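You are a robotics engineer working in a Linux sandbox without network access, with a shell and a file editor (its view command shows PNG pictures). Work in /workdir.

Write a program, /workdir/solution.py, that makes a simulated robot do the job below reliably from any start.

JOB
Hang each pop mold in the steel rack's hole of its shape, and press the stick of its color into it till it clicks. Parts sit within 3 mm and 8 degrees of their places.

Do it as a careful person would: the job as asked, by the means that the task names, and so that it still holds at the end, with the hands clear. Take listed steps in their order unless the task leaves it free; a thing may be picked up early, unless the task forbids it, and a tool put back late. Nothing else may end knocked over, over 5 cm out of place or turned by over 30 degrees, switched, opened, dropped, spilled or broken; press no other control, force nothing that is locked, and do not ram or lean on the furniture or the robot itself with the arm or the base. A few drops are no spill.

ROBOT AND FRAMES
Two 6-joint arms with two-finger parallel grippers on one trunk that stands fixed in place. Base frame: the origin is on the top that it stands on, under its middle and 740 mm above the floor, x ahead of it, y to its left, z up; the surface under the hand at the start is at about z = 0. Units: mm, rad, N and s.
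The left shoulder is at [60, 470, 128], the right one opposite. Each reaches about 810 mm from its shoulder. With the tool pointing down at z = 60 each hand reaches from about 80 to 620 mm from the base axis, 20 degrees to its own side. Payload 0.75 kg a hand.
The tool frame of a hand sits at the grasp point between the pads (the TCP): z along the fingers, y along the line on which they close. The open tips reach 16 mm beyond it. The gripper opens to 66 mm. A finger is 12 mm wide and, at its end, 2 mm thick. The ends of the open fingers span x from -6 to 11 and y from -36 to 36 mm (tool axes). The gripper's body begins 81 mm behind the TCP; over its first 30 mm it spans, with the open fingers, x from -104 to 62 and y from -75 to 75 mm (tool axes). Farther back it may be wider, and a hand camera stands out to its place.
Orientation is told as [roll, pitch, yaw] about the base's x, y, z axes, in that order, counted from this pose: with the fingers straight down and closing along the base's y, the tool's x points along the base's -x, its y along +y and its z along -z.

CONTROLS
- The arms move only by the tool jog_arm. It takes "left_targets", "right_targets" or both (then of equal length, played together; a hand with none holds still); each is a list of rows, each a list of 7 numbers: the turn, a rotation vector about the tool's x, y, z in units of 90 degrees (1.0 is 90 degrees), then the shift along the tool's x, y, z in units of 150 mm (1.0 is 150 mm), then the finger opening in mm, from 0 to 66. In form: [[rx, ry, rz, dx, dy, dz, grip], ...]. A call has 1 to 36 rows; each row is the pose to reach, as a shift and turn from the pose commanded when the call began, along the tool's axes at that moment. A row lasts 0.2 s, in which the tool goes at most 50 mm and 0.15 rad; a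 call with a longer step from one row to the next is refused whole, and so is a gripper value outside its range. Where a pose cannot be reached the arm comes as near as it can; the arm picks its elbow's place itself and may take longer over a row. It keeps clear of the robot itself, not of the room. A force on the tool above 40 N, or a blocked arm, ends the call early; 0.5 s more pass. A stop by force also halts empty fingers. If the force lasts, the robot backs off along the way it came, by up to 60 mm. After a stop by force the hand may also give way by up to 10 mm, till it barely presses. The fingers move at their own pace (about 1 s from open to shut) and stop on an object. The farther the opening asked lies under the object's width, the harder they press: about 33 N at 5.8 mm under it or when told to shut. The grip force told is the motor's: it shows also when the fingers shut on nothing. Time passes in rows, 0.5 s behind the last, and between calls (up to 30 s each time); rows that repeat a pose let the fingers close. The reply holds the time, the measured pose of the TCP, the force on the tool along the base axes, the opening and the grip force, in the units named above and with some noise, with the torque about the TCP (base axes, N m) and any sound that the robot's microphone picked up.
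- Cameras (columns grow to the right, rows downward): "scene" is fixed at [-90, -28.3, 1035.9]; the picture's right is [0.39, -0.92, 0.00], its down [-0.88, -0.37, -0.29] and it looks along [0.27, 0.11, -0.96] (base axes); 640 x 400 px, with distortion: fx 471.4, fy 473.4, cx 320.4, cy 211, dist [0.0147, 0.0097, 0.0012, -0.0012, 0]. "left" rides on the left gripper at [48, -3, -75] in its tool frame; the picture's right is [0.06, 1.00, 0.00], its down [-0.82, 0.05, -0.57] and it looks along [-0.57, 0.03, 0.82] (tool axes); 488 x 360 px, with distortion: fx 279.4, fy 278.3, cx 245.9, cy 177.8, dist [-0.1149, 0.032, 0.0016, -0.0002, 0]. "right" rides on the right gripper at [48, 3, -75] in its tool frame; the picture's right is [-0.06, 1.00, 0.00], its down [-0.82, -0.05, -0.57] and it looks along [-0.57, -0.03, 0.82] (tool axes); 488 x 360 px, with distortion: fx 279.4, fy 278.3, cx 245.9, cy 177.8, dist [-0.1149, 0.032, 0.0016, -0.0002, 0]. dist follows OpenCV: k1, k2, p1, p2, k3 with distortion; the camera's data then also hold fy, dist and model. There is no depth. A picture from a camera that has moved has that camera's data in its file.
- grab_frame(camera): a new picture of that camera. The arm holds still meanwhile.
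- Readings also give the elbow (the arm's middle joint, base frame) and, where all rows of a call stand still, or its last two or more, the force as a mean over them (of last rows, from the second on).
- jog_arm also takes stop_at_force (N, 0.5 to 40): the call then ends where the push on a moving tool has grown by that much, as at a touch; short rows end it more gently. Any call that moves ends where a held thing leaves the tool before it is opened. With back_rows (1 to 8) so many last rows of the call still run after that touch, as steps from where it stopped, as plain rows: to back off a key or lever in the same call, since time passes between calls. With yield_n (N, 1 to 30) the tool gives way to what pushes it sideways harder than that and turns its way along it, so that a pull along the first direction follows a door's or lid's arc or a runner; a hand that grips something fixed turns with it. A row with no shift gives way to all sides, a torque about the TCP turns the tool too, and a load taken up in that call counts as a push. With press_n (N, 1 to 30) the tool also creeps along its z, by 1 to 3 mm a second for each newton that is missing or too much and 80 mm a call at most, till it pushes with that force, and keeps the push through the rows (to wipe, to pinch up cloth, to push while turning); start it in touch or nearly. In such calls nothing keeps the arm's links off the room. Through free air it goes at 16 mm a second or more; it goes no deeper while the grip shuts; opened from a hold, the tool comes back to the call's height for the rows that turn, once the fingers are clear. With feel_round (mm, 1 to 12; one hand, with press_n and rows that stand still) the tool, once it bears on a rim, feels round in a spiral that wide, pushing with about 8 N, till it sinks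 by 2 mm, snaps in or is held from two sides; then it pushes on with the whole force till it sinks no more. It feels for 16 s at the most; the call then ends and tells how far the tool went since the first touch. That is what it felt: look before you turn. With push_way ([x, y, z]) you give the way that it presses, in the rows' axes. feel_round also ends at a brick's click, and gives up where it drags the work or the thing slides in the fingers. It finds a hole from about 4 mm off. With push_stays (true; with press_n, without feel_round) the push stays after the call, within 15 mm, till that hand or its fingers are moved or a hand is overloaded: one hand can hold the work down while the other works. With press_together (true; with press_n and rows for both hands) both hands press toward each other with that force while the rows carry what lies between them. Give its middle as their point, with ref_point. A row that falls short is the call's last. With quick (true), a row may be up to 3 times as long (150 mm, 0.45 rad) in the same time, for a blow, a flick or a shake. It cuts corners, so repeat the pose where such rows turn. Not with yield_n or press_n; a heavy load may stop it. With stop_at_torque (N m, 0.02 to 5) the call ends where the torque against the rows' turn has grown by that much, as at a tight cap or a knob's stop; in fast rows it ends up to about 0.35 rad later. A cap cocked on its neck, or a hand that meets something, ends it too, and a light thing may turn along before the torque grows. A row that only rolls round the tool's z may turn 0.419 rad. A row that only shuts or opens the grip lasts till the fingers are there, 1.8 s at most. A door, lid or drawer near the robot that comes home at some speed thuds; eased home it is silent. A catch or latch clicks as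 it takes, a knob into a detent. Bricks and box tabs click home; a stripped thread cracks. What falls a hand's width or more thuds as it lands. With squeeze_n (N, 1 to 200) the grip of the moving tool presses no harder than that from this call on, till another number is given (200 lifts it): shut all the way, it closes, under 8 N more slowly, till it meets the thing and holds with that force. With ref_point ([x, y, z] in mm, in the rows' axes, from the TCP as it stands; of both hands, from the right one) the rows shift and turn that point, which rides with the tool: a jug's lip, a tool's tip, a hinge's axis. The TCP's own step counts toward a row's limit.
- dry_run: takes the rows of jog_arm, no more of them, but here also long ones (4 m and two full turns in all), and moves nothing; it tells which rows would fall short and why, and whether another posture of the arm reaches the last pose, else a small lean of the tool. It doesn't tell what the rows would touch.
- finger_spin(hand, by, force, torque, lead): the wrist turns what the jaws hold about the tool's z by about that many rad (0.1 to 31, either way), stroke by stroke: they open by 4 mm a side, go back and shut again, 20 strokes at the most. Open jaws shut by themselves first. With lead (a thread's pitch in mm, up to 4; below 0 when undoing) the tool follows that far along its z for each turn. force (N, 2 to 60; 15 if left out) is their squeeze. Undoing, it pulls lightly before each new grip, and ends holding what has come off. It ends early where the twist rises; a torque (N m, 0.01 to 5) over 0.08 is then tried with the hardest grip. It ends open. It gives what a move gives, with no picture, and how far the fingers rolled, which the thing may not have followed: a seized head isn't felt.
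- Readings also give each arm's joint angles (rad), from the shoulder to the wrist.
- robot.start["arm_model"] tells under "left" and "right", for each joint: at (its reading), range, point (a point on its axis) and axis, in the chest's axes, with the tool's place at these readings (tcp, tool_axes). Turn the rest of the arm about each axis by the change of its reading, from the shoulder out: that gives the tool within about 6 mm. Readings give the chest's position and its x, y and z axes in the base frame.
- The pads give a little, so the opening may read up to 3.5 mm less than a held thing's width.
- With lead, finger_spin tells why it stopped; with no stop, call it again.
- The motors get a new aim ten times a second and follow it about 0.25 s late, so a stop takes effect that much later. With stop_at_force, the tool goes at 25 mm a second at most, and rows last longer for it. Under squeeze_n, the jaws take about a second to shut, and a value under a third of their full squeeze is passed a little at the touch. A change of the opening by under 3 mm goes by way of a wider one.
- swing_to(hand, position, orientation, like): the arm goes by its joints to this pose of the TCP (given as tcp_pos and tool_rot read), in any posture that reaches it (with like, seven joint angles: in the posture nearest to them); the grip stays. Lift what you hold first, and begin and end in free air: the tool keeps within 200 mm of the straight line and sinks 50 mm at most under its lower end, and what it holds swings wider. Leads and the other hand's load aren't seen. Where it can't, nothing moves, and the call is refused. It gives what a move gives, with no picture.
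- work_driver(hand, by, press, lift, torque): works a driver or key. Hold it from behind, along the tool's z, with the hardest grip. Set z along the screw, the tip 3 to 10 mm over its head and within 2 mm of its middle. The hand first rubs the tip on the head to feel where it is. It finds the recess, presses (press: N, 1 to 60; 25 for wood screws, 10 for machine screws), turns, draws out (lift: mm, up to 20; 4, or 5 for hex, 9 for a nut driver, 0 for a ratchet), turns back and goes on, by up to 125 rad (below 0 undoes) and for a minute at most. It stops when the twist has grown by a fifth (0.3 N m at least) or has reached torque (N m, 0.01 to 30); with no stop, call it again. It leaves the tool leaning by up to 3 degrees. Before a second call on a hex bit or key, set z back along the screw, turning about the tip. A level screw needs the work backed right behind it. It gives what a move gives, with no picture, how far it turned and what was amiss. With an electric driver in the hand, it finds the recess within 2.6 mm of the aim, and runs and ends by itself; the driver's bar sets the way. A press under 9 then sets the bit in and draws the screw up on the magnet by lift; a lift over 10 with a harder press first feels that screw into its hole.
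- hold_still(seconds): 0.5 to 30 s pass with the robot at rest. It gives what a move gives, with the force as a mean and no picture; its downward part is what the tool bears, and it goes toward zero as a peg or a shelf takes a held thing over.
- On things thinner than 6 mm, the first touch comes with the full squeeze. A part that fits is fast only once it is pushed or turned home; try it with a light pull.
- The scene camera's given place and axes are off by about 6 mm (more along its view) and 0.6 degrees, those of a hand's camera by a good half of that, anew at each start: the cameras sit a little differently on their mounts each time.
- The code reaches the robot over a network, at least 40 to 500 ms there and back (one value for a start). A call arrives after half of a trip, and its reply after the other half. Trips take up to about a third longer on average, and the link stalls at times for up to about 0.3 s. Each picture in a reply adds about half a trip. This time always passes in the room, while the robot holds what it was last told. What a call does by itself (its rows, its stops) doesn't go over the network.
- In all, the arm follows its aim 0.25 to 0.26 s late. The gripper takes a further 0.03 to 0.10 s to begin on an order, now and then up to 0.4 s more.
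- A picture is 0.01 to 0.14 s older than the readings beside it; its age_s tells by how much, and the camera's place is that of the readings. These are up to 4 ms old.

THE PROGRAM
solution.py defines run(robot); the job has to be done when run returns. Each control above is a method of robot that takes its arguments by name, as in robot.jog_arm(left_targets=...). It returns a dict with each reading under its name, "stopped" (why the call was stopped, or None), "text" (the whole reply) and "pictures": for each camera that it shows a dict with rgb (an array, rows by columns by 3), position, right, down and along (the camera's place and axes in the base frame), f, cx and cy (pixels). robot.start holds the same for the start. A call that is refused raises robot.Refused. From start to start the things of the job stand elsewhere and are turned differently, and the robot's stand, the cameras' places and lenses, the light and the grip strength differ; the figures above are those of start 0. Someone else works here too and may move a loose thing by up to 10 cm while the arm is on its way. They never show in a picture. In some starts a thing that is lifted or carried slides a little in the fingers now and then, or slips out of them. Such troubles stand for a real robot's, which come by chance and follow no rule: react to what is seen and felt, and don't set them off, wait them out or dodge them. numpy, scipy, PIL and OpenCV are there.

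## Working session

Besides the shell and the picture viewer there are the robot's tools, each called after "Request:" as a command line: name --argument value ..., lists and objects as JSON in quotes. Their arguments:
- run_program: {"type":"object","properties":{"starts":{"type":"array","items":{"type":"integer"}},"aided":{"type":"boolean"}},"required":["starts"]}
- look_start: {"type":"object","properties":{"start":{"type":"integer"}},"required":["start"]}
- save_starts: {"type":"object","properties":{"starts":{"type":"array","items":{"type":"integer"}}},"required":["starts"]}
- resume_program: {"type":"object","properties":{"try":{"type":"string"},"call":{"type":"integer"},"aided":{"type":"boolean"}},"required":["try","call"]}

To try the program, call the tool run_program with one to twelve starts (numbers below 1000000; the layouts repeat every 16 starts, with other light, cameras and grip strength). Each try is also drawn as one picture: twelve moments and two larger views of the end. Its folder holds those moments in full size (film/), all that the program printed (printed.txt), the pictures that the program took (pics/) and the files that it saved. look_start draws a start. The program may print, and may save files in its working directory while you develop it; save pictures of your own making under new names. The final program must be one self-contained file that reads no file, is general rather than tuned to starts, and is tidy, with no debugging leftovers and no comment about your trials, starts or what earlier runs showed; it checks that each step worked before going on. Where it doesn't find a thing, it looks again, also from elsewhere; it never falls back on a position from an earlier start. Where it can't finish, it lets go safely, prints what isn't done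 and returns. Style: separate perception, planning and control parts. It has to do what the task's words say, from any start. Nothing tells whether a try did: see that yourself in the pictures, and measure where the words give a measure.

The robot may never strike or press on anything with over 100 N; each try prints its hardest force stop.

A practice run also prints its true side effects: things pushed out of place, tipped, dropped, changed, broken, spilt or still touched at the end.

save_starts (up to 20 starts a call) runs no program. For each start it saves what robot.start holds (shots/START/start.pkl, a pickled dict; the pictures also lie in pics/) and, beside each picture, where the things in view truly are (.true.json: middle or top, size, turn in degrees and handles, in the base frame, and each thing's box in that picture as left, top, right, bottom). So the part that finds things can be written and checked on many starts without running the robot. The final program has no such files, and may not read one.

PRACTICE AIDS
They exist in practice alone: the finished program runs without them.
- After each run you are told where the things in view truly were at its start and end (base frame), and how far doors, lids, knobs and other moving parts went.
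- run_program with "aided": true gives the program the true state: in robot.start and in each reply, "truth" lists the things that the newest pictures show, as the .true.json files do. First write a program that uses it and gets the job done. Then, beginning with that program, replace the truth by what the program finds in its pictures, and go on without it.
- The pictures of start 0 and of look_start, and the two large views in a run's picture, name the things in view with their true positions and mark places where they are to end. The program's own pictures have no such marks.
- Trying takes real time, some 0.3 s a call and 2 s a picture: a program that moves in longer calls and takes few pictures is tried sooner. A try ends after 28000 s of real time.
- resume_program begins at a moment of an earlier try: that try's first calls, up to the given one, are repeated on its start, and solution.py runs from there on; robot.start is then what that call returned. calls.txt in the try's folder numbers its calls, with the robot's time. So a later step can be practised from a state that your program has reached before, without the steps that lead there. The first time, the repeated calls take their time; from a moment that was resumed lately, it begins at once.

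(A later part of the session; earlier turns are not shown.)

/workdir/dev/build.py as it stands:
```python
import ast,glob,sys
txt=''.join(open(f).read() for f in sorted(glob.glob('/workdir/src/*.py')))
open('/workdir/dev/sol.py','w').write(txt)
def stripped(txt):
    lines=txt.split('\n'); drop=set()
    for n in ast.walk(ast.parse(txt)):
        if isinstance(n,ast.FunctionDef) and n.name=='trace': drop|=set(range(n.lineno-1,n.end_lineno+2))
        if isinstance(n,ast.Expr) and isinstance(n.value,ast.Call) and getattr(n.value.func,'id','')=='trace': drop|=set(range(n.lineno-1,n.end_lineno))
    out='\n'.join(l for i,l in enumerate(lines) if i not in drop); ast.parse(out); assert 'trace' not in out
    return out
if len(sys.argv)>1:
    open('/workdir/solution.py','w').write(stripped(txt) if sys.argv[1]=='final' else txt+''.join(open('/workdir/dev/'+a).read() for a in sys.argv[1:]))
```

Request:
run_program --starts '[3000,3001,3002,3003,3004,3005,3006,3007,3008,3009,3010,3011]' --aided false

```text
start 3000: the program ran to its end; ended at 1429 s after 727 calls; force stops 0; side effects: none; picture: runs/024_start3000/film.png
truly, at the start (base frame, mm): steel mold rack middle [235.0, 100.0, 36.0], turned -90.0 degrees; red pop mold middle [371.0, 143.0, 41.0], turned -69.0 degrees; yellow pop mold middle [392.0, 317.0, 41.0], turned -94.0 degrees; green pop mold middle [209.0, 348.0, 41.0], turned 125.0 degrees; purple pop mold middle [198.0, 436.0, 41.0], turned -8.0 degrees; orange pop mold middle [226.0, 545.0, 41.0], turned 142.0 degrees; red pop stick middle [102.0, 81.0, 24.0], turned 68.0 degrees; yellow pop stick middle [210.0, -331.0, 27.0], turned -117.0 degrees; green pop stick middle [149.0, 221.0, 27.0], turned -12.0 degrees; purple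 pop stick middle [97.0, -318.0, 24.0], turned -3.0 degrees; orange pop stick middle [339.0, -203.0, 27.0], turned -32.0 degrees; drying block middle [245.0, -205.0, 26.0], turned -90.0 degrees
truly, at the end (base frame, mm): steel mold rack middle [235.0, 100.0, 36.0], turned -90.0 degrees; red pop mold middle [236.0, 163.0, 49.0], turned -90.0 degrees; yellow pop mold middle [235.0, -28.0, 49.0], turned 0.0 degrees; green pop mold middle [235.0, 36.0, 49.0], turned 89.0 degrees; purple pop mold middle [235.0, 227.0, 49.0], turned -90.0 degrees; orange pop mold middle [235.0, 99.0, 49.0], turned 29.0 degrees; red pop stick middle [236.0, 163.0, 88.0], turned -90.0 degrees; yellow pop stick middle [235.0, -28.0, 88.0], turned 90.0 degrees; green pop stick middle [235.0, 36.0, 88.0], turned 88.0 degrees; purple pop stick middle [235.0, 227.0, 88.0], turned -90.0 degrees; orange pop stick middle [235.0, 99.0, 88.0], turned -90.0 degrees; drying block middle [245.0, -205.0, 26.0], turned -90.0 degrees

start 3001: the program ran to its end; ended at 1224 s after 630 calls; force stops 0; side effects: none; picture: runs/024_start3001/film.png
truly, at the start (base frame, mm): steel mold rack middle [239.0, -45.0, 36.0], turned 11.0 degrees; red pop mold middle [25.0, 290.0, 41.0], turned 102.0 degrees; yellow pop mold middle [31.0, 213.0, 41.0], turned -101.0 degrees; green pop mold middle [443.0, 240.0, 41.0], turned 154.0 degrees; purple pop mold middle [288.0, 302.0, 41.0], turned -54.0 degrees; orange pop mold middle [394.0, 108.0, 41.0], turned -60.0 degrees; red pop stick middle [151.0, -213.0, 56.0], turned 41.0 degrees; yellow pop stick middle [392.0, -317.0, 27.0], turned -6.0 degrees; green pop stick middle [203.0, -404.0, 23.0], turned -34.0 degrees; purple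 pop stick middle [114.0, -254.0, 27.0], turned -92.0 degrees; orange pop stick middle [487.0, -177.0, 27.0], turned 92.0 degrees; ice pop leaflet middle [641.0, -85.0, 133.0], turned -86.0 degrees; drying block middle [219.0, -241.0, 26.0], turned -90.0 degrees
truly, at the end (base frame, mm): steel mold rack middle [239.0, -45.0, 36.0], turned 11.0 degrees; red pop mold middle [176.0, -57.0, 49.0], turned -115.0 degrees; yellow pop mold middle [365.0, -22.0, 49.0], turned 101.0 degrees; green pop mold middle [302.0, -33.0, 49.0], turned -165.0 degrees; purple pop mold middle [113.0, -70.0, 49.0], turned -109.0 degrees; orange pop mold middle [239.0, -45.0, 49.0], turned -49.0 degrees; red pop stick middle [176.0, -57.0, 88.0], turned 11.0 degrees; yellow pop stick middle [365.0, -22.0, 88.0], turned 12.0 degrees; green pop stick middle [302.0, -33.0, 88.0], turned -165.0 degrees; purple pop stick middle [113.0, -70.0, 88.0], turned -168.0 degrees; orange pop stick middle [239.0, -45.0, 88.0], turned 12.0 degrees; drying block middle [219.0, -241.0, 26.0], turned -90.0 degrees

start 3002: the program ran to its end; ended at 1341 s after 614 calls; force stops 0; side effects: none; picture: runs/024_start3002/film.png
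truly, at the start (base frame, mm): steel mold rack middle [337.0, -18.0, 36.0], turned -93.0 degrees; red pop mold middle [211.0, -97.0, 41.0], turned -33.0 degrees; yellow pop mold middle [308.0, 208.0, 41.0], turned 63.0 degrees; green pop mold middle [223.0, 57.0, 41.0], turned -141.0 degrees; purple pop mold middle [272.0, 313.0, 41.0], turned -4.0 degrees; orange pop mold middle [448.0, 214.0, 41.0], turned 134.0 degrees; red pop stick middle [112.0, -201.0, 27.0], turned -19.0 degrees; yellow pop stick middle [403.0, -330.0, 23.0], turned -41.0 degrees; green pop stick middle [277.0, -239.0, 57.0], turned -90.0 degrees; purple pop stick middle [388.0, -442.0, 27.0], turned -58.0 degrees; orange pop stick middle [27.0, -233.0, 27.0], turned -48.0 degrees; drying block middle [245.0, -305.0, 26.0], turned -90.0 degrees; ice pop leaflet middle [538.0, -77.0, 133.0], turned -95.0 degrees
truly, at the end (base frame, mm): steel mold rack middle [337.0, -18.0, 36.0], turned -93.0 degrees; red pop mold middle [341.0, 45.0, 49.0], turned 62.0 degrees; yellow pop mold middle [330.0, -145.0, 49.0], turned -6.0 degrees; green pop mold middle [333.0, -81.0, 49.0], turned -94.0 degrees; purple pop mold middle [344.0, 109.0, 49.0], turned 27.0 degrees; orange pop mold middle [337.0, -18.0, 49.0], turned 86.0 degrees; red pop stick middle [341.0, 45.0, 88.0], turned 87.0 degrees; yellow pop stick middle [330.0, -145.0, 88.0], turned -93.0 degrees; green pop stick middle [333.0, -81.0, 88.0], turned -93.0 degrees; purple pop stick middle [344.0, 109.0, 88.0], turned -93.0 degrees; orange pop stick middle [337.0, -18.0, 88.0], turned -94.0 degrees; drying block middle [245.0, -305.0, 26.0], turned -90.0 degrees

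start 3003: the program ran to its end; ended at 1483 s after 689 calls; force stops 0; side effects: none; picture: runs/024_start3003/film.png
truly, at the start (base frame, mm): steel mold rack middle [240.0, -87.0, 36.0], turned -86.0 degrees; red pop mold middle [98.0, 238.0, 41.0], turned 64.0 degrees; yellow pop mold middle [119.0, 28.0, 41.0], turned 91.0 degrees; green pop mold middle [293.0, 144.0, 41.0], turned -53.0 degrees; purple pop mold middle [186.0, 280.0, 41.0], turned 81.0 degrees; orange pop mold middle [531.0, 141.0, 41.0], turned -157.0 degrees; red pop stick middle [151.0, -262.0, 27.0], turned -160.0 degrees; yellow pop stick middle [330.0, -157.0, 27.0], turned -36.0 degrees; green pop stick middle [440.0, -419.0, 27.0], turned 9.0 degrees; purple pop stick middle [150.0, -63.0, 27.0], turned -59.0 degrees; orange pop stick middle [376.0, -244.0, 27.0], turned -9.0 degrees; drying block middle [245.0, -405.0, 26.0], turned -90.0 degrees; pop bag carton middle [670.0, 390.0, 85.0], turned -97.0 degrees; ice pop leaflet middle [563.0, -212.0, 133.0], turned -92.0 degrees
truly, at the end (base frame, mm): steel mold rack middle [240.0, -87.0, 36.0], turned -86.0 degrees; red pop mold middle [236.0, -24.0, 49.0], turned -167.0 degrees; yellow pop mold middle [247.0, -215.0, 49.0], turned 94.0 degrees; green pop mold middle [244.0, -150.0, 49.0], turned -85.0 degrees; purple pop mold middle [231.0, 41.0, 49.0], turned 34.0 degrees; orange pop mold middle [240.0, -86.0, 49.0], turned 153.0 degrees; red pop stick middle [236.0, -24.0, 88.0], turned 93.0 degrees; yellow pop stick middle [247.0, -215.0, 88.0], turned 94.0 degrees; green pop stick middle [244.0, -150.0, 88.0], turned -86.0 degrees; purple pop stick middle [231.0, 41.0, 88.0], turned 94.0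 degrees; orange pop stick middle [240.0, -86.0, 88.0], turned -86.0 degrees; drying block middle [245.0, -405.0, 26.0], turned -90.0 degrees; ice pop leaflet middle [563.0, -212.0, 133.0], turned -92.0 degrees

start 3004: the program ran to its end; ended at 1243 s after 651 calls; force stops 0; side effects: none; picture: runs/024_start3004/film.png
truly, at the start (base frame, mm): steel mold rack middle [291.0, 55.0, 36.0], turned 179.0 degrees; red pop mold middle [176.0, 307.0, 41.0], turned -46.0 degrees; yellow pop mold middle [263.0, 173.0, 41.0], turned 47.0 degrees; green pop mold middle [306.0, 471.0, 41.0], turned 125.0 degrees; purple pop mold middle [317.0, 256.0, 41.0], turned -93.0 degrees; orange pop mold middle [207.0, 382.0, 21.0], turned -96.0 degrees; red pop stick middle [65.0, -273.0, 56.0], turned -25.0 degrees; yellow pop stick middle [343.0, -146.0, 27.0], turned 42.0 degrees; green pop stick middle [44.0, -121.0, 27.0], turned -57.0 degrees; purple pop stick middle [386.0, -270.0, 27.0], turned 76.0 degrees; orange pop stick middle [373.0, -201.0, 27.0], turned -55.0 degrees; drying block middle [136.0, -254.0, 26.0], turned -101.0 degrees; ice pop leaflet middle [617.0, 90.0, 133.0], turned -81.0 degrees
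truly, at the end (base frame, mm): steel mold rack middle [291.0, 55.0, 36.0], turned 179.0 degrees; red pop mold middle [355.0, 55.0, 49.0], turned -48.0 degrees; purple pop mold middle [420.0, 53.0, 49.0], turned -61.0 degrees; orange pop mold middle [291.0, 56.0, 49.0], turned -121.0 degrees; red pop stick middle [355.0, 55.0, 88.0], turned -1.0 degrees; yellow pop stick middle [162.0, 58.0, 88.0], turned 179.0 degrees; green pop stick middle [227.0, 57.0, 88.0], turned 178.0 degrees; purple pop stick middle [420.0, 53.0, 88.0], turned 179.0 degrees; orange pop stick middle [291.0, 56.0, 88.0], turned -1.0 degrees; drying block middle [136.0, -254.0, 26.0], turned -101.0 degrees

start 3005: the program ran to its end; ended at 1565 s after 759 calls; force stops 0; side effects: none; picture: runs/024_start3005/film.png
truly, at the start (base frame, mm): steel mold rack middle [235.0, 100.0, 36.0], turned -90.0 degrees; red pop mold middle [415.0, 365.0, 41.0], turned 69.0 degrees; yellow pop mold middle [135.0, 294.0, 41.0], turned -173.0 degrees; green pop mold middle [37.0, 96.0, 41.0], turned -176.0 degrees; purple pop mold middle [421.0, 253.0, 41.0], turned -22.0 degrees; orange pop mold middle [192.0, 405.0, 41.0], turned 127.0 degrees; red pop stick middle [159.0, -139.0, 27.0], turned -157.0 degrees; yellow pop stick middle [240.0, -361.0, 27.0], turned 170.0 degrees; green pop stick middle [52.0, -96.0, 27.0], turned 31.0 degrees; purple pop stick middle [327.0, -81.0, 27.0], turned 81.0 degrees; orange pop stick middle [324.0, 0.0, 27.0], turned 133.0 degrees; drying block middle [245.0, -205.0, 26.0], turned -90.0 degrees; ice pop leaflet middle [594.0, 162.0, 133.0], turned -98.0 degrees
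truly, at the end (base frame, mm): steel mold rack middle [235.0, 100.0, 36.0], turned -90.0 degrees; red pop mold middle [235.0, 163.0, 49.0], turned 23.0 degrees; yellow pop mold middle [235.0, -29.0, 49.0], turned 0.0 degrees; green pop mold middle [235.0, 35.0, 49.0], turned 90.0 degrees; purple pop mold middle [235.0, 227.0, 49.0], turned -90.0 degrees; orange pop mold middle [236.0, 99.0, 49.0], turned 90.0 degrees; red pop stick middle [235.0, 163.0, 88.0], turned 89.0 degrees; yellow pop stick middle [235.0, -29.0, 88.0], turned 91.0 degrees; green pop stick middle [235.0, 35.0, 88.0], turned 90.0 degrees; purple pop stick middle [235.0, 227.0, 88.0], turned 90.0 degrees; orange pop stick middle [236.0, 99.0, 88.0], turned -90.0 degrees; drying block middle [245.0, -205.0, 26.0], turned -90.0 degrees

start 3006: the program ran to its end; ended at 1343 s after 690 calls; force stops 0; side effects: none; picture: runs/024_start3006/film.png
truly, at the start (base frame, mm): steel mold rack middle [197.0, -64.0, 36.0], turned 79.0 degrees; red pop mold middle [107.0, 236.0, 41.0], turned 143.0 degrees; yellow pop mold middle [387.0, -109.0, 41.0], turned 43.0 degrees; green pop mold middle [275.0, 252.0, 41.0], turned 122.0 degrees; purple pop mold middle [429.0, 202.0, 41.0], turned -4.0 degrees; orange pop mold middle [169.0, 340.0, 41.0], turned -20.0 degrees; red pop stick middle [96.0, -199.0, 27.0], turned 152.0 degrees; yellow pop stick middle [489.0, -564.0, 27.0], turned -98.0 degrees; green pop stick middle [357.0, -409.0, 27.0], turned 171.0 degrees; purple pop stick middle [310.0, -521.0, 27.0], turned -64.0 degrees; orange pop stick middle [413.0, -321.0, 27.0], turned -82.0 degrees; drying block middle [245.0, -405.0, 26.0], turned -90.0 degrees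; ice pop leaflet middle [633.0, 18.0, 133.0], turned -85.0 degrees
truly, at the end (base frame, mm): steel mold rack middle [197.0, -63.0, 36.0], turned 79.0 degrees; red pop mold middle [185.0, -126.0, 49.0], turned -60.0 degrees; yellow pop mold middle [222.0, 61.0, 49.0], turned 79.0 degrees; green pop mold middle [210.0, -2.0, 49.0], turned 77.0 degrees; purple pop mold middle [173.0, -189.0, 49.0], turned -161.0 degrees; orange pop mold middle [197.0, -64.0, 49.0], turned 79.0 degrees; red pop stick middle [185.0, -126.0, 88.0], turned -102.0 degrees; yellow pop stick middle [222.0, 61.0, 88.0], turned -102.0 degrees; green pop stick middle [210.0, -2.0, 88.0], turned -102.0 degrees; purple pop stick middle [173.0, -189.0, 88.0], turned -101.0 degrees; orange pop stick middle [197.0, -64.0, 88.0], turned 78.0 degrees; drying block middle [245.0, -405.0, 26.0], turned -90.0 degrees

start 3007: the program ran to its end; ended at 1753 s after 888 calls; force stops 0; side effects: none; picture: runs/024_start3007/film.png
truly, at the start (base frame, mm): steel mold rack middle [227.0, -17.0, 36.0], turned -90.0 degrees; red pop mold middle [60.0, 255.0, 41.0], turned 83.0 degrees; yellow pop mold middle [261.0, 217.0, 41.0], turned 102.0 degrees; green pop mold middle [346.0, 325.0, 41.0], turned 56.0 degrees; purple pop mold middle [354.0, 160.0, 41.0], turned 151.0 degrees; orange pop mold middle [240.0, 511.0, 41.0], turned -119.0 degrees; red pop stick middle [430.0, -190.0, 27.0], turned 154.0 degrees; yellow pop stick middle [282.0, -465.0, 27.0], turned 106.0 degrees; green pop stick middle [410.0, -34.0, 27.0], turned 82.0 degrees; purple pop stick middle [153.0, -143.0, 27.0], turned -154.0 degrees; orange pop stick middle [456.0, -85.0, 27.0], turned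 80.0 degrees; drying block middle [245.0, -305.0, 26.0], turned -90.0 degrees; ice pop leaflet middle [599.0, -86.0, 133.0], turned -103.0 degrees
truly, at the end (base frame, mm): steel mold rack middle [227.0, -17.0, 36.0], turned -90.0 degrees; red pop mold middle [226.0, 47.0, 49.0], turned 100.0 degrees; yellow pop mold middle [227.0, -145.0, 49.0], turned -90.0 degrees; green pop mold middle [227.0, -80.0, 49.0], turned 90.0 degrees; purple pop mold middle [227.0, 111.0, 49.0], turned 150.0 degrees; orange pop mold middle [226.0, -18.0, 49.0], turned 150.0 degrees; red pop stick middle [226.0, 47.0, 88.0], turned -93.0 degrees; yellow pop stick middle [227.0, -145.0, 88.0], turned 90.0 degrees; green pop stick middle [227.0, -80.0, 88.0], turned 90.0 degrees; purple pop stick middle [227.0, 111.0, 88.0], turned 90.0 degrees; orange pop stick middle [226.0, -18.0, 88.0], turned 90.0 degrees; drying block middle [245.0, -305.0, 26.0], turned -90.0 degrees

start 3008: the program ran to its end; ended at 1342 s after 713 calls; force stops 0; side effects: none; picture: runs/024_start3008/film.png
truly, at the start (base frame, mm): steel mold rack middle [196.0, 82.0, 36.0], turned 65.0 degrees; red pop mold middle [129.0, 326.0, 41.0], turned -3.0 degrees; yellow pop mold middle [392.0, 152.0, 41.0], turned 146.0 degrees; green pop mold middle [394.0, 310.0, 41.0], turned -98.0 degrees; purple pop mold middle [228.0, 348.0, 41.0], turned -17.0 degrees; orange pop mold middle [227.0, 449.0, 41.0], turned -73.0 degrees; red pop stick middle [283.0, 20.0, 27.0], turned -70.0 degrees; yellow pop stick middle [16.0, -225.0, 27.0], turned -41.0 degrees; green pop stick middle [424.0, -165.0, 27.0], turned -8.0 degrees; purple pop stick middle [140.0, -215.0, 27.0],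 turned -55.0 degrees; orange pop stick middle [356.0, -143.0, 27.0], turned -137.0 degrees; ice pop leaflet middle [549.0, 77.0, 133.0], turned -88.0 degrees; drying block middle [245.0, -255.0, 26.0], turned -90.0 degrees
truly, at the end (base frame, mm): steel mold rack middle [196.0, 82.0, 36.0], turned 65.0 degrees; red pop mold middle [169.0, 24.0, 49.0], turned -8.0 degrees; yellow pop mold middle [251.0, 199.0, 49.0], turned 155.0 degrees; green pop mold middle [223.0, 139.0, 49.0], turned -116.0 degrees; purple pop mold middle [143.0, -34.0, 49.0], turned -54.0 degrees; orange pop mold middle [196.0, 82.0, 49.0], turned -115.0 degrees; red pop stick middle [169.0, 24.0, 88.0], turned 66.0 degrees; yellow pop stick middle [251.0, 199.0, 88.0], turned -115.0 degrees; green pop stick middle [223.0, 139.0, 88.0], turned 65.0 degrees; purple pop stick middle [143.0, -34.0, 88.0], turned 65.0 degrees; orange pop stick middle [196.0, 82.0, 88.0], turned 59.0 degrees; drying block middle [245.0, -255.0, 26.0], turned -90.0 degrees

start 3009: the program ran to its end; ended at 1235 s after 630 calls; force stops 0; side effects: none; picture: runs/024_start3009/film.png
truly, at the start (base frame, mm): steel mold rack middle [236.0, 15.0, 36.0], turned 85.0 degrees; red pop mold middle [242.0, 256.0, 41.0], turned 69.0 degrees; yellow pop mold middle [261.0, 345.0, 41.0], turned 15.0 degrees; green pop mold middle [379.0, 66.0, 41.0], turned 56.0 degrees; purple pop mold middle [36.0, 290.0, 41.0], turned 43.0 degrees; orange pop mold middle [382.0, 281.0, 41.0], turned 109.0 degrees; red pop stick middle [150.0, -159.0, 27.0], turned 44.0 degrees; yellow pop stick middle [425.0, 2.0, 27.0], turned 169.0 degrees; green pop stick middle [515.0, -302.0, 27.0],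 turned 9.0 degrees; purple pop stick middle [414.0, -248.0, 27.0], turned 18.0 degrees; orange pop stick middle [137.0, -258.0, 57.0], turned 62.0 degrees; ice pop leaflet middle [606.0, 131.0, 133.0], turned -82.0 degrees; drying block middle [201.0, -298.0, 26.0], turned -90.0 degrees
truly, at the end (base frame, mm): steel mold rack middle [236.0, 15.0, 36.0], turned 85.0 degrees; red pop mold middle [230.0, -48.0, 49.0], turned 37.0 degrees; yellow pop mold middle [248.0, 142.0, 49.0], turned -6.0 degrees; green pop mold middle [241.0, 80.0, 49.0], turned 84.0 degrees; purple pop mold middle [225.0, -112.0, 49.0], turned -155.0 degrees; orange pop mold middle [236.0, 16.0, 49.0], turned 85.0 degrees; red pop stick middle [230.0, -48.0, 88.0], turned 84.0 degrees; yellow pop stick middle [248.0, 142.0, 88.0], turned 86.0 degrees; green pop stick middle [241.0, 80.0, 88.0], turned -95.0 degrees; purple pop stick middle [225.0, -112.0, 88.0], turned -96.0 degrees; orange pop stick middle [236.0, 16.0, 88.0], turned -96.0 degrees; drying block middle [201.0, -298.0, 26.0], turned -90.0 degrees

start 3010: the program ran to its end; ended at 1441 s after 765 calls; force stops 0; side effects: none; picture: runs/024_start3010/film.png
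truly, at the start (base frame, mm): steel mold rack middle [244.0, 42.0, 36.0], turned -93.0 degrees; red pop mold middle [354.0, 30.0, 41.0], turned -60.0 degrees; yellow pop mold middle [141.0, 269.0, 41.0], turned -103.0 degrees; green pop mold middle [114.0, 104.0, 41.0], turned 115.0 degrees; purple pop mold middle [282.0, 359.0, 41.0], turned -72.0 degrees; orange pop mold middle [397.0, 191.0, 41.0], turned -180.0 degrees; red pop stick middle [117.0, -218.0, 27.0], turned -67.0 degrees; yellow pop stick middle [262.0, -455.0, 27.0], turned -115.0 degrees; green pop stick middle [411.0, -313.0, 27.0], turned -16.0 degrees; purple pop stick middle [150.0, -169.0, 27.0], turned 81.0 degrees; orange pop stick middle [388.0, -22.0, 27.0], turned 32.0 degrees; drying block middle [250.0, -266.0, 26.0], turned -92.0 degrees; ice pop leaflet middle [629.0, -51.0, 133.0], turned -91.0 degrees
truly, at the end (base frame, mm): steel mold rack middle [244.0, 42.0, 36.0], turned -93.0 degrees; red pop mold middle [247.0, 106.0, 49.0], turned 161.0 degrees; yellow pop mold middle [239.0, -85.0, 49.0], turned 86.0 degrees; green pop mold middle [242.0, -23.0, 49.0], turned -96.0 degrees; purple pop mold middle [250.0, 169.0, 49.0], turned -93.0 degrees; orange pop mold middle [244.0, 41.0, 49.0], turned 147.0 degrees; red pop stick middle [247.0, 106.0, 88.0], turned -93.0 degrees; yellow pop stick middle [239.0, -85.0, 88.0], turned -93.0 degrees; green pop stick middle [242.0, -23.0, 88.0], turned -95.0 degrees; purple pop stick middle [250.0, 169.0, 88.0], turned -93.0 degrees; orange pop stick middle [244.0, 41.0, 88.0], turned -93.0 degrees; drying block middle [250.0, -266.0, 26.0], turned -92.0 degrees

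start 3011: the program ran to its end; ended at 1417 s after 737 calls; force stops 0; side effects: none; picture: runs/024_start3011/film.png
truly, at the start (base frame, mm): steel mold rack middle [261.0, 98.0, 36.0], turned -85.0 degrees; red pop mold middle [142.0, 159.0, 41.0], turned 88.0 degrees; yellow pop mold middle [368.0, 556.0, 41.0], turned 77.0 degrees; green pop mold middle [245.0, 515.0, 41.0], turned 52.0 degrees; purple pop mold middle [412.0, 218.0, 41.0], turned -35.0 degrees; orange pop mold middle [273.0, 361.0, 41.0], turned -12.0 degrees; red pop stick middle [420.0, -436.0, 27.0], turned -159.0 degrees; yellow pop stick middle [383.0, -123.0, 27.0], turned 5.0 degrees; green pop stick middle [24.0, -256.0, 27.0], turned 77.0 degrees; purple pop stick middle [92.0, 13.0, 27.0], turned 20.0 degrees; orange pop stick middle [339.0, -27.0, 27.0], turned -62.0 degrees; drying block middle [245.0, -205.0, 26.0], turned -90.0 degrees; ice pop leaflet middle [612.0, 191.0, 133.0], turned -101.0 degrees
truly, at the end (base frame, mm): steel mold rack middle [261.0, 98.0, 36.0], turned -85.0 degrees; red pop mold middle [256.0, 161.0, 49.0], turned 103.0 degrees; yellow pop mold middle [273.0, -29.0, 49.0], turned 5.0 degrees; green pop mold middle [266.0, 33.0, 49.0], turned -83.0 degrees; purple pop mold middle [250.0, 225.0, 49.0], turned -85.0 degrees; red pop stick middle [256.0, 161.0, 88.0], turned -85.0 degrees; yellow pop stick middle [273.0, -29.0, 88.0], turned -85.0 degrees; green pop stick middle [266.0, 33.0, 88.0], turned -87.0 degrees; purple pop stick middle [250.0, 225.0, 88.0], turned -83.0 degrees; orange pop stick middle [261.0, 97.0, 88.0], turned -84.0 degrees; drying block middle [245.0, -205.0, 26.0], turned -90.0 degrees
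```

```bash
cd /workdir; for r in runs/024_*; do echo "$r: $(wc -c < $r/printed.txt) bytes; $(cat $r/printed.txt | head -3)"; done; ls runs/024_start3004 runs/024_start3004/film | head -40; python3 dev/build.py >/dev/null; cp solution.py dev/final_v2.py; md5sum solution.py dev/final_v2.py; grep -c trace solution.py
```

```text
runs/024_start3000: 0 bytes; 
runs/024_start3001: 0 bytes; 
runs/024_start3002: 0 bytes; 
runs/024_start3003: 0 bytes; 
runs/024_start3004: 0 bytes; 
runs/024_start3005: 0 bytes; 
runs/024_start3006: 0 bytes; 
runs/024_start3007: 0 bytes; 
runs/024_start3008: 0 bytes; 
runs/024_start3009: 0 bytes; 
runs/024_start3010: 0 bytes; 
runs/024_start3011: 0 bytes; 
runs/024_start3004:
calls.txt
film
film.png
pics
printed.txt
solution.py

runs/024_start3004/film:
00_0s.png
01_42s.png
02_102s.png
03_155s.png
04_198s.png
05_313s.png
06_430s.png
07_637s.png
08_748s.png
09_879s.png
10_1086s.png
11_1243s.png
a443279fb79377351607849408ea1d04  solution.py
a443279fb79377351607849408ea1d04  dev/final_v2.py
0
```

View /workdir/runs/024_start3004/film.png

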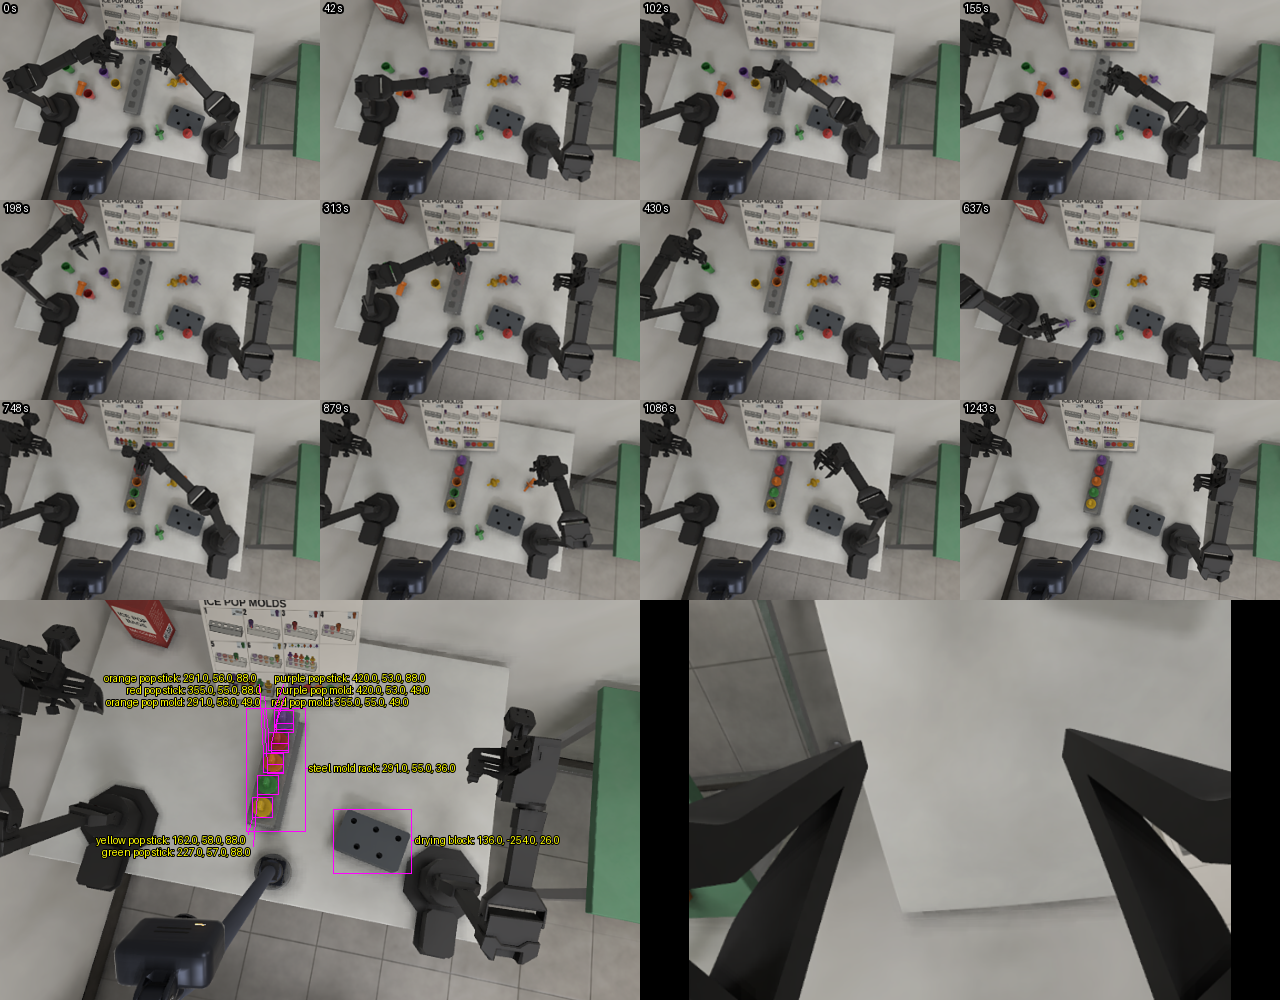

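```bash
cd /workdir; for r in runs/024_*; do echo "$r calls $(wc -l < $r/calls.txt) pics $(ls $r/pics/*.png | wc -l) scene $(ls $r/pics/*scene.png | wc -l)"; done; ls runs/024_start3007/pics | head -8; cat runs/024_start3007/pics/$(ls runs/024_start3007/pics | grep json | sed -n 30p) | head -c 700; echo; awk '{print $4}' runs/024_start3007/calls.txt | sort | uniq -c; for r in runs/02[12]*; do n=${r##*start}; echo -n "$((n%16)):$(wc -l < $r/calls.txt) "; done
```

```text
runs/024_start3000 calls 727 pics 165 scene 9
runs/024_start3001 calls 630 pics 120 scene 4
runs/024_start3002 calls 614 pics 120 scene 4
runs/024_start3003 calls 689 pics 136 scene 7
runs/024_start3004 calls 651 pics 128 scene 8
runs/024_start3005 calls 759 pics 140 scene 4
runs/024_start3006 calls 690 pics 131 scene 5
runs/024_start3007 calls 888 pics 172 scene 4
runs/024_start3008 calls 713 pics 141 scene 4
runs/024_start3009 calls 630 pics 120 scene 4
runs/024_start3010 calls 765 pics 140 scene 4
runs/024_start3011 calls 737 pics 137 scene 9
000_left.json
000_left.png
000_right.json
000_right.png
000_scene.json
000_scene.png
004_scene.json
004_scene.png
{"position": [191.2, 147.5, 240.6], "right": [0.8173, 0.5755, -0.0303], "down": [0.4681, -0.6323, 0.6174], "along": [0.3361, -0.5187, -0.7861], "f": 279.4, "cx": 245.9, "cy": 177.8, "fy": 278.3, "dist": [-0.1149, 0.032, 0.0016, -0.0002, 0], "model": "radial", "age_s": 0.04}
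     69 dry_run
    169 grab_frame
    650 jog_arm
0:698 1:618 2:673 3:688 4:544 5:648 6:621 7:549 8:733 9:726 10:644 11:700 13:750 11:757 5:649 12:677 13:704 14:693 15:715 6:614 15:1025 8:677 9:732 2:828 
```

View /workdir/runs/024_start3007/film.png

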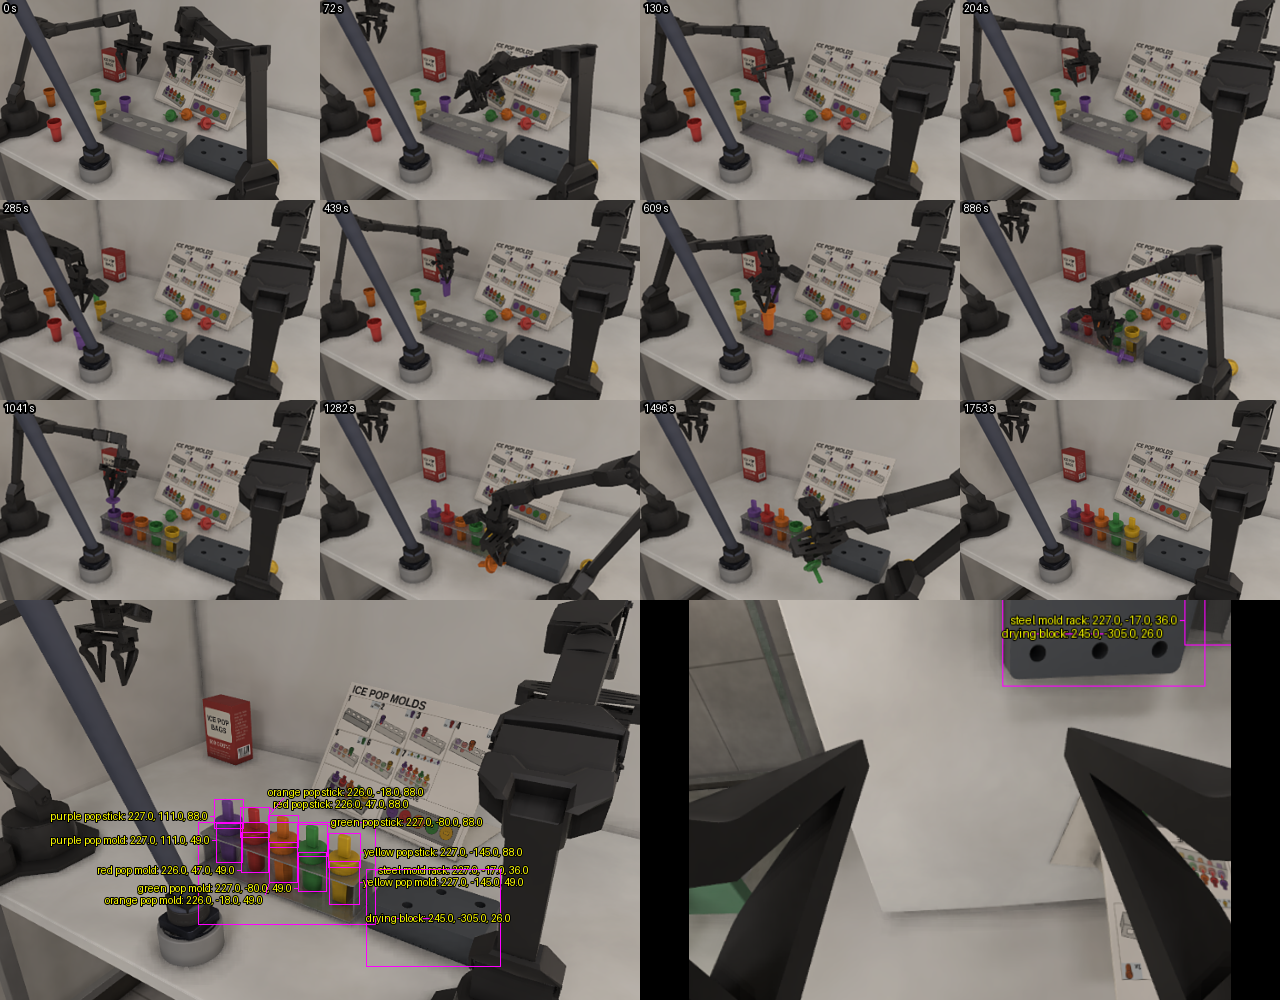

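```bash
cd /workdir; cat > dev/sheet.py <<'E'
# contact sheet of a try's own pictures between two times
import sys,glob,cv2,numpy as np
run,t0,t1=sys.argv[1],float(sys.argv[2]),float(sys.argv[3]); W=int(sys.argv[4]) if len(sys.argv)>4 else 216
T={int(l.split()[0]):float(l.split()[1]) for l in open(f'/workdir/runs/{run}/calls.txt') if l[0].isdigit()}
ims=[]
for f in sorted(glob.glob(f'/workdir/runs/{run}/pics/*.png'),key=lambda f:int(f.split('/')[-1].split('_')[0])):
    n=int(f.split('/')[-1].split('_')[0])
    if t0<=T.get(n,0)<=t1:
        im=cv2.resize(cv2.imread(f),(W,W*360//488),interpolation=cv2.INTER_AREA)
        cv2.putText(im,f"{n} {f.split('_')[-1][0]} {T.get(n,0):.0f}s",(3,13),0,0.42,(0,0,255),1); ims.append(im)
c=1512//W
while len(ims)%c: ims.append(np.zeros_like(ims[0]))
cv2.imwrite('/workdir/view/a.png',np.vstack([np.hstack(ims[i:i+c]) for i in range(0,len(ims),c)])); print(len(ims))
E
python3 dev/sheet.py 024_start3007 170 480
```

```text
42
```

View /workdir/view/a.png

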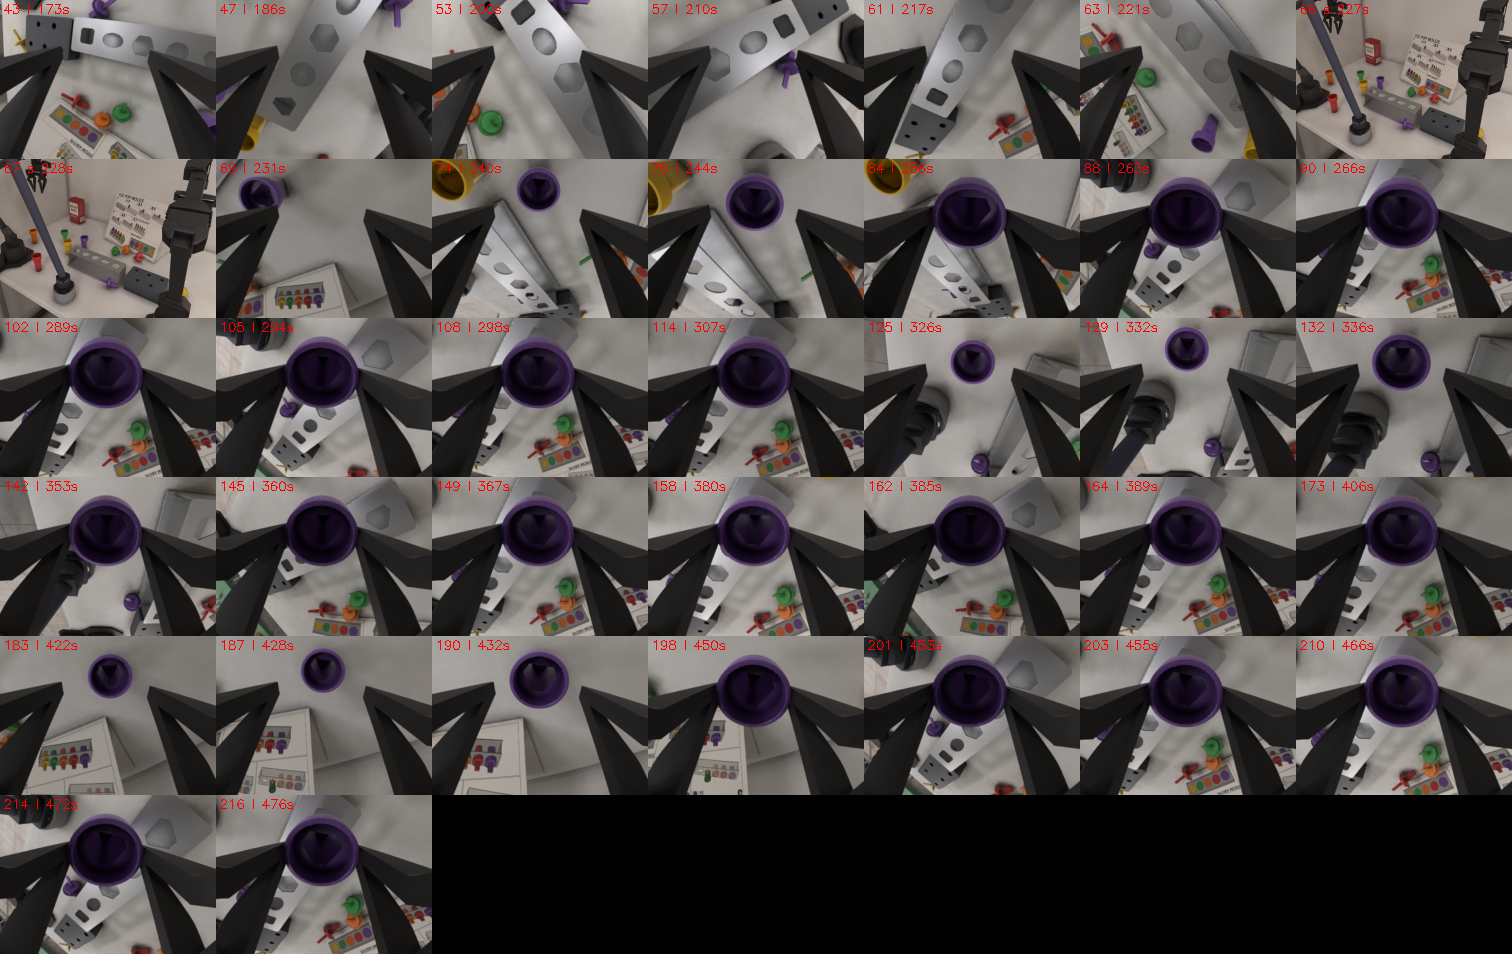

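```bash
cd /workdir; python3 dev/sheet.py 024_start3000 150 1500 126; python3 dev/build.py dbg.py
```

```text
144
```

View /workdir/view/a.png

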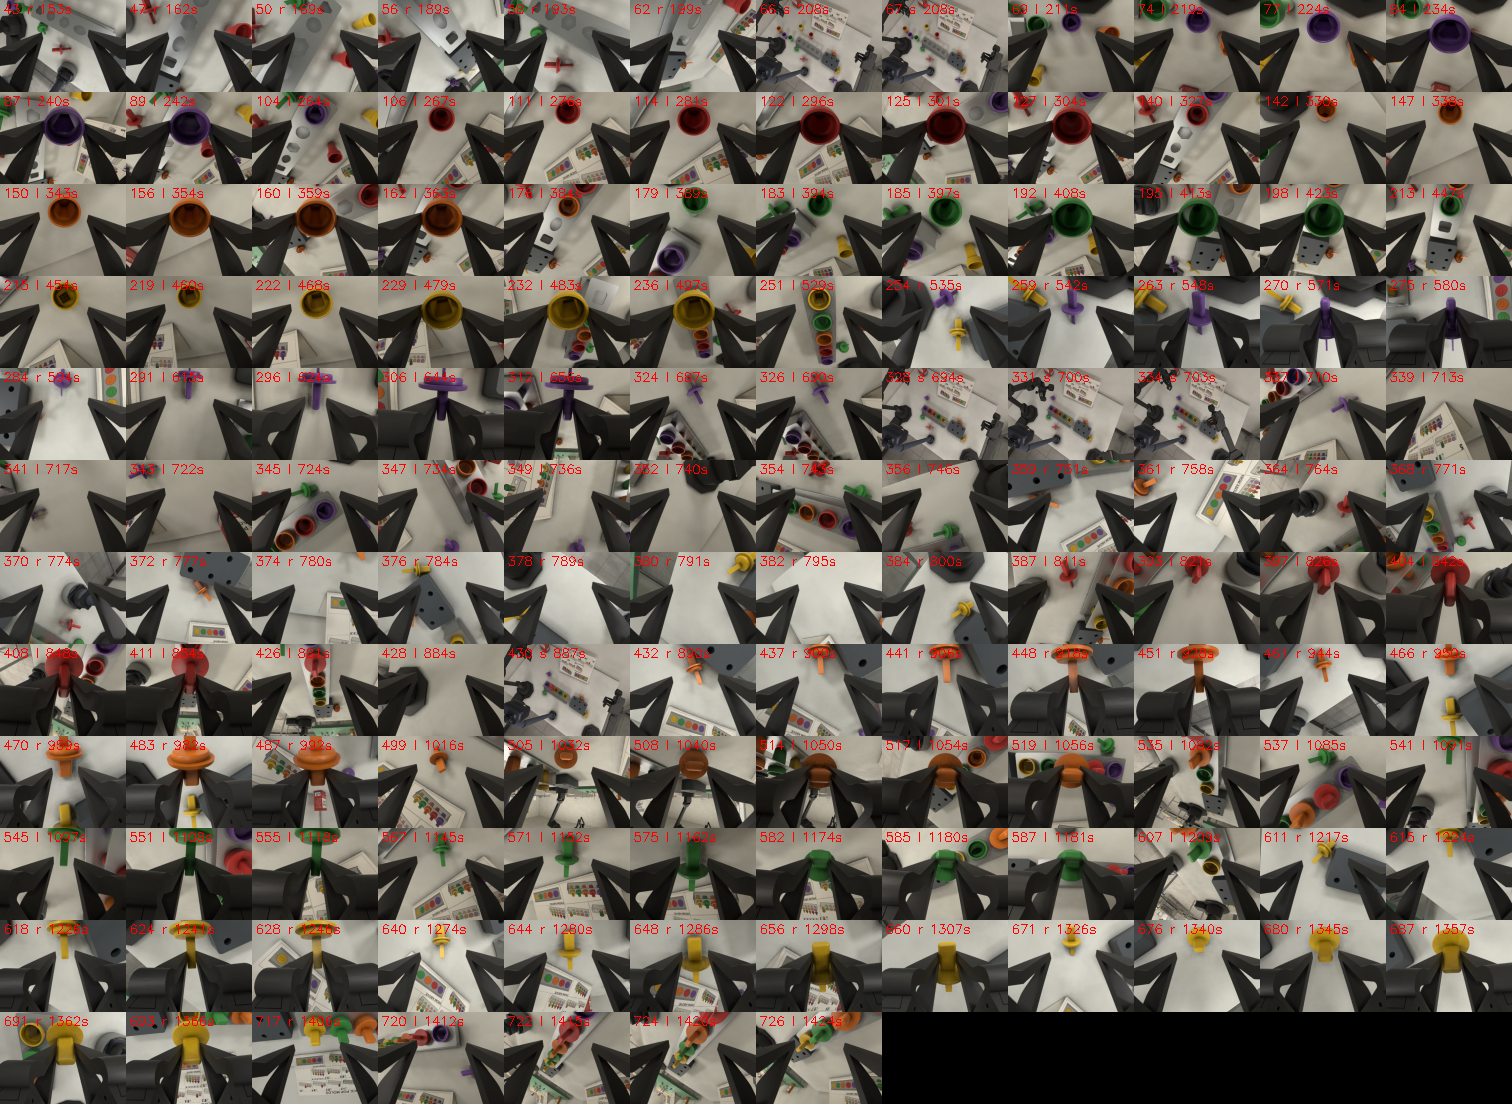

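```bash
cd /workdir; python3 dev/sheet.py 024_start3000 640 725 378; sed -n '305,330p' runs/024_start3000/calls.txt | tr '\n' ';'; tail -3 runs/024_start3000/calls.txt; ls runs/024_start3000/film
```

```text
12
305 640.9 s grab_frame;306 644.4 s jog_arm;307 644.5 s grab_frame;308 649.5 s jog_arm;309 649.6 s grab_frame;310 653.3 s jog_arm;311 653.5 s grab_frame;312 656.5 s jog_arm;313 656.6 s grab_frame;314 660.7 s jog_arm;315 664.4 s jog_arm;316 664.6 s grab_frame;317 667.9 s jog_arm;318 668.1 s grab_frame;319 672.1 s jog_arm;320 677.0 s jog_arm;321 677.2 s grab_frame;322 682.2 s jog_arm;323 687.1 s jog_arm;324 687.2 s grab_frame;325 690.4 s jog_arm;326 690.5 s grab_frame;327 694.3 s jog_arm;328 694.4 s grab_frame;329 696.7 s jog_arm;330 696.9 s grab_frame;725 1424.1 s jog_arm
726 1424.2 s grab_frame
727 1429.0 s jog_arm
00_0s.png
01_61s.png
02_104s.png
03_165s.png
04_261s.png
05_400s.png
06_555s.png
07_687s.png
08_845s.png
09_1040s.png
10_1218s.png
11_1429s.png
```

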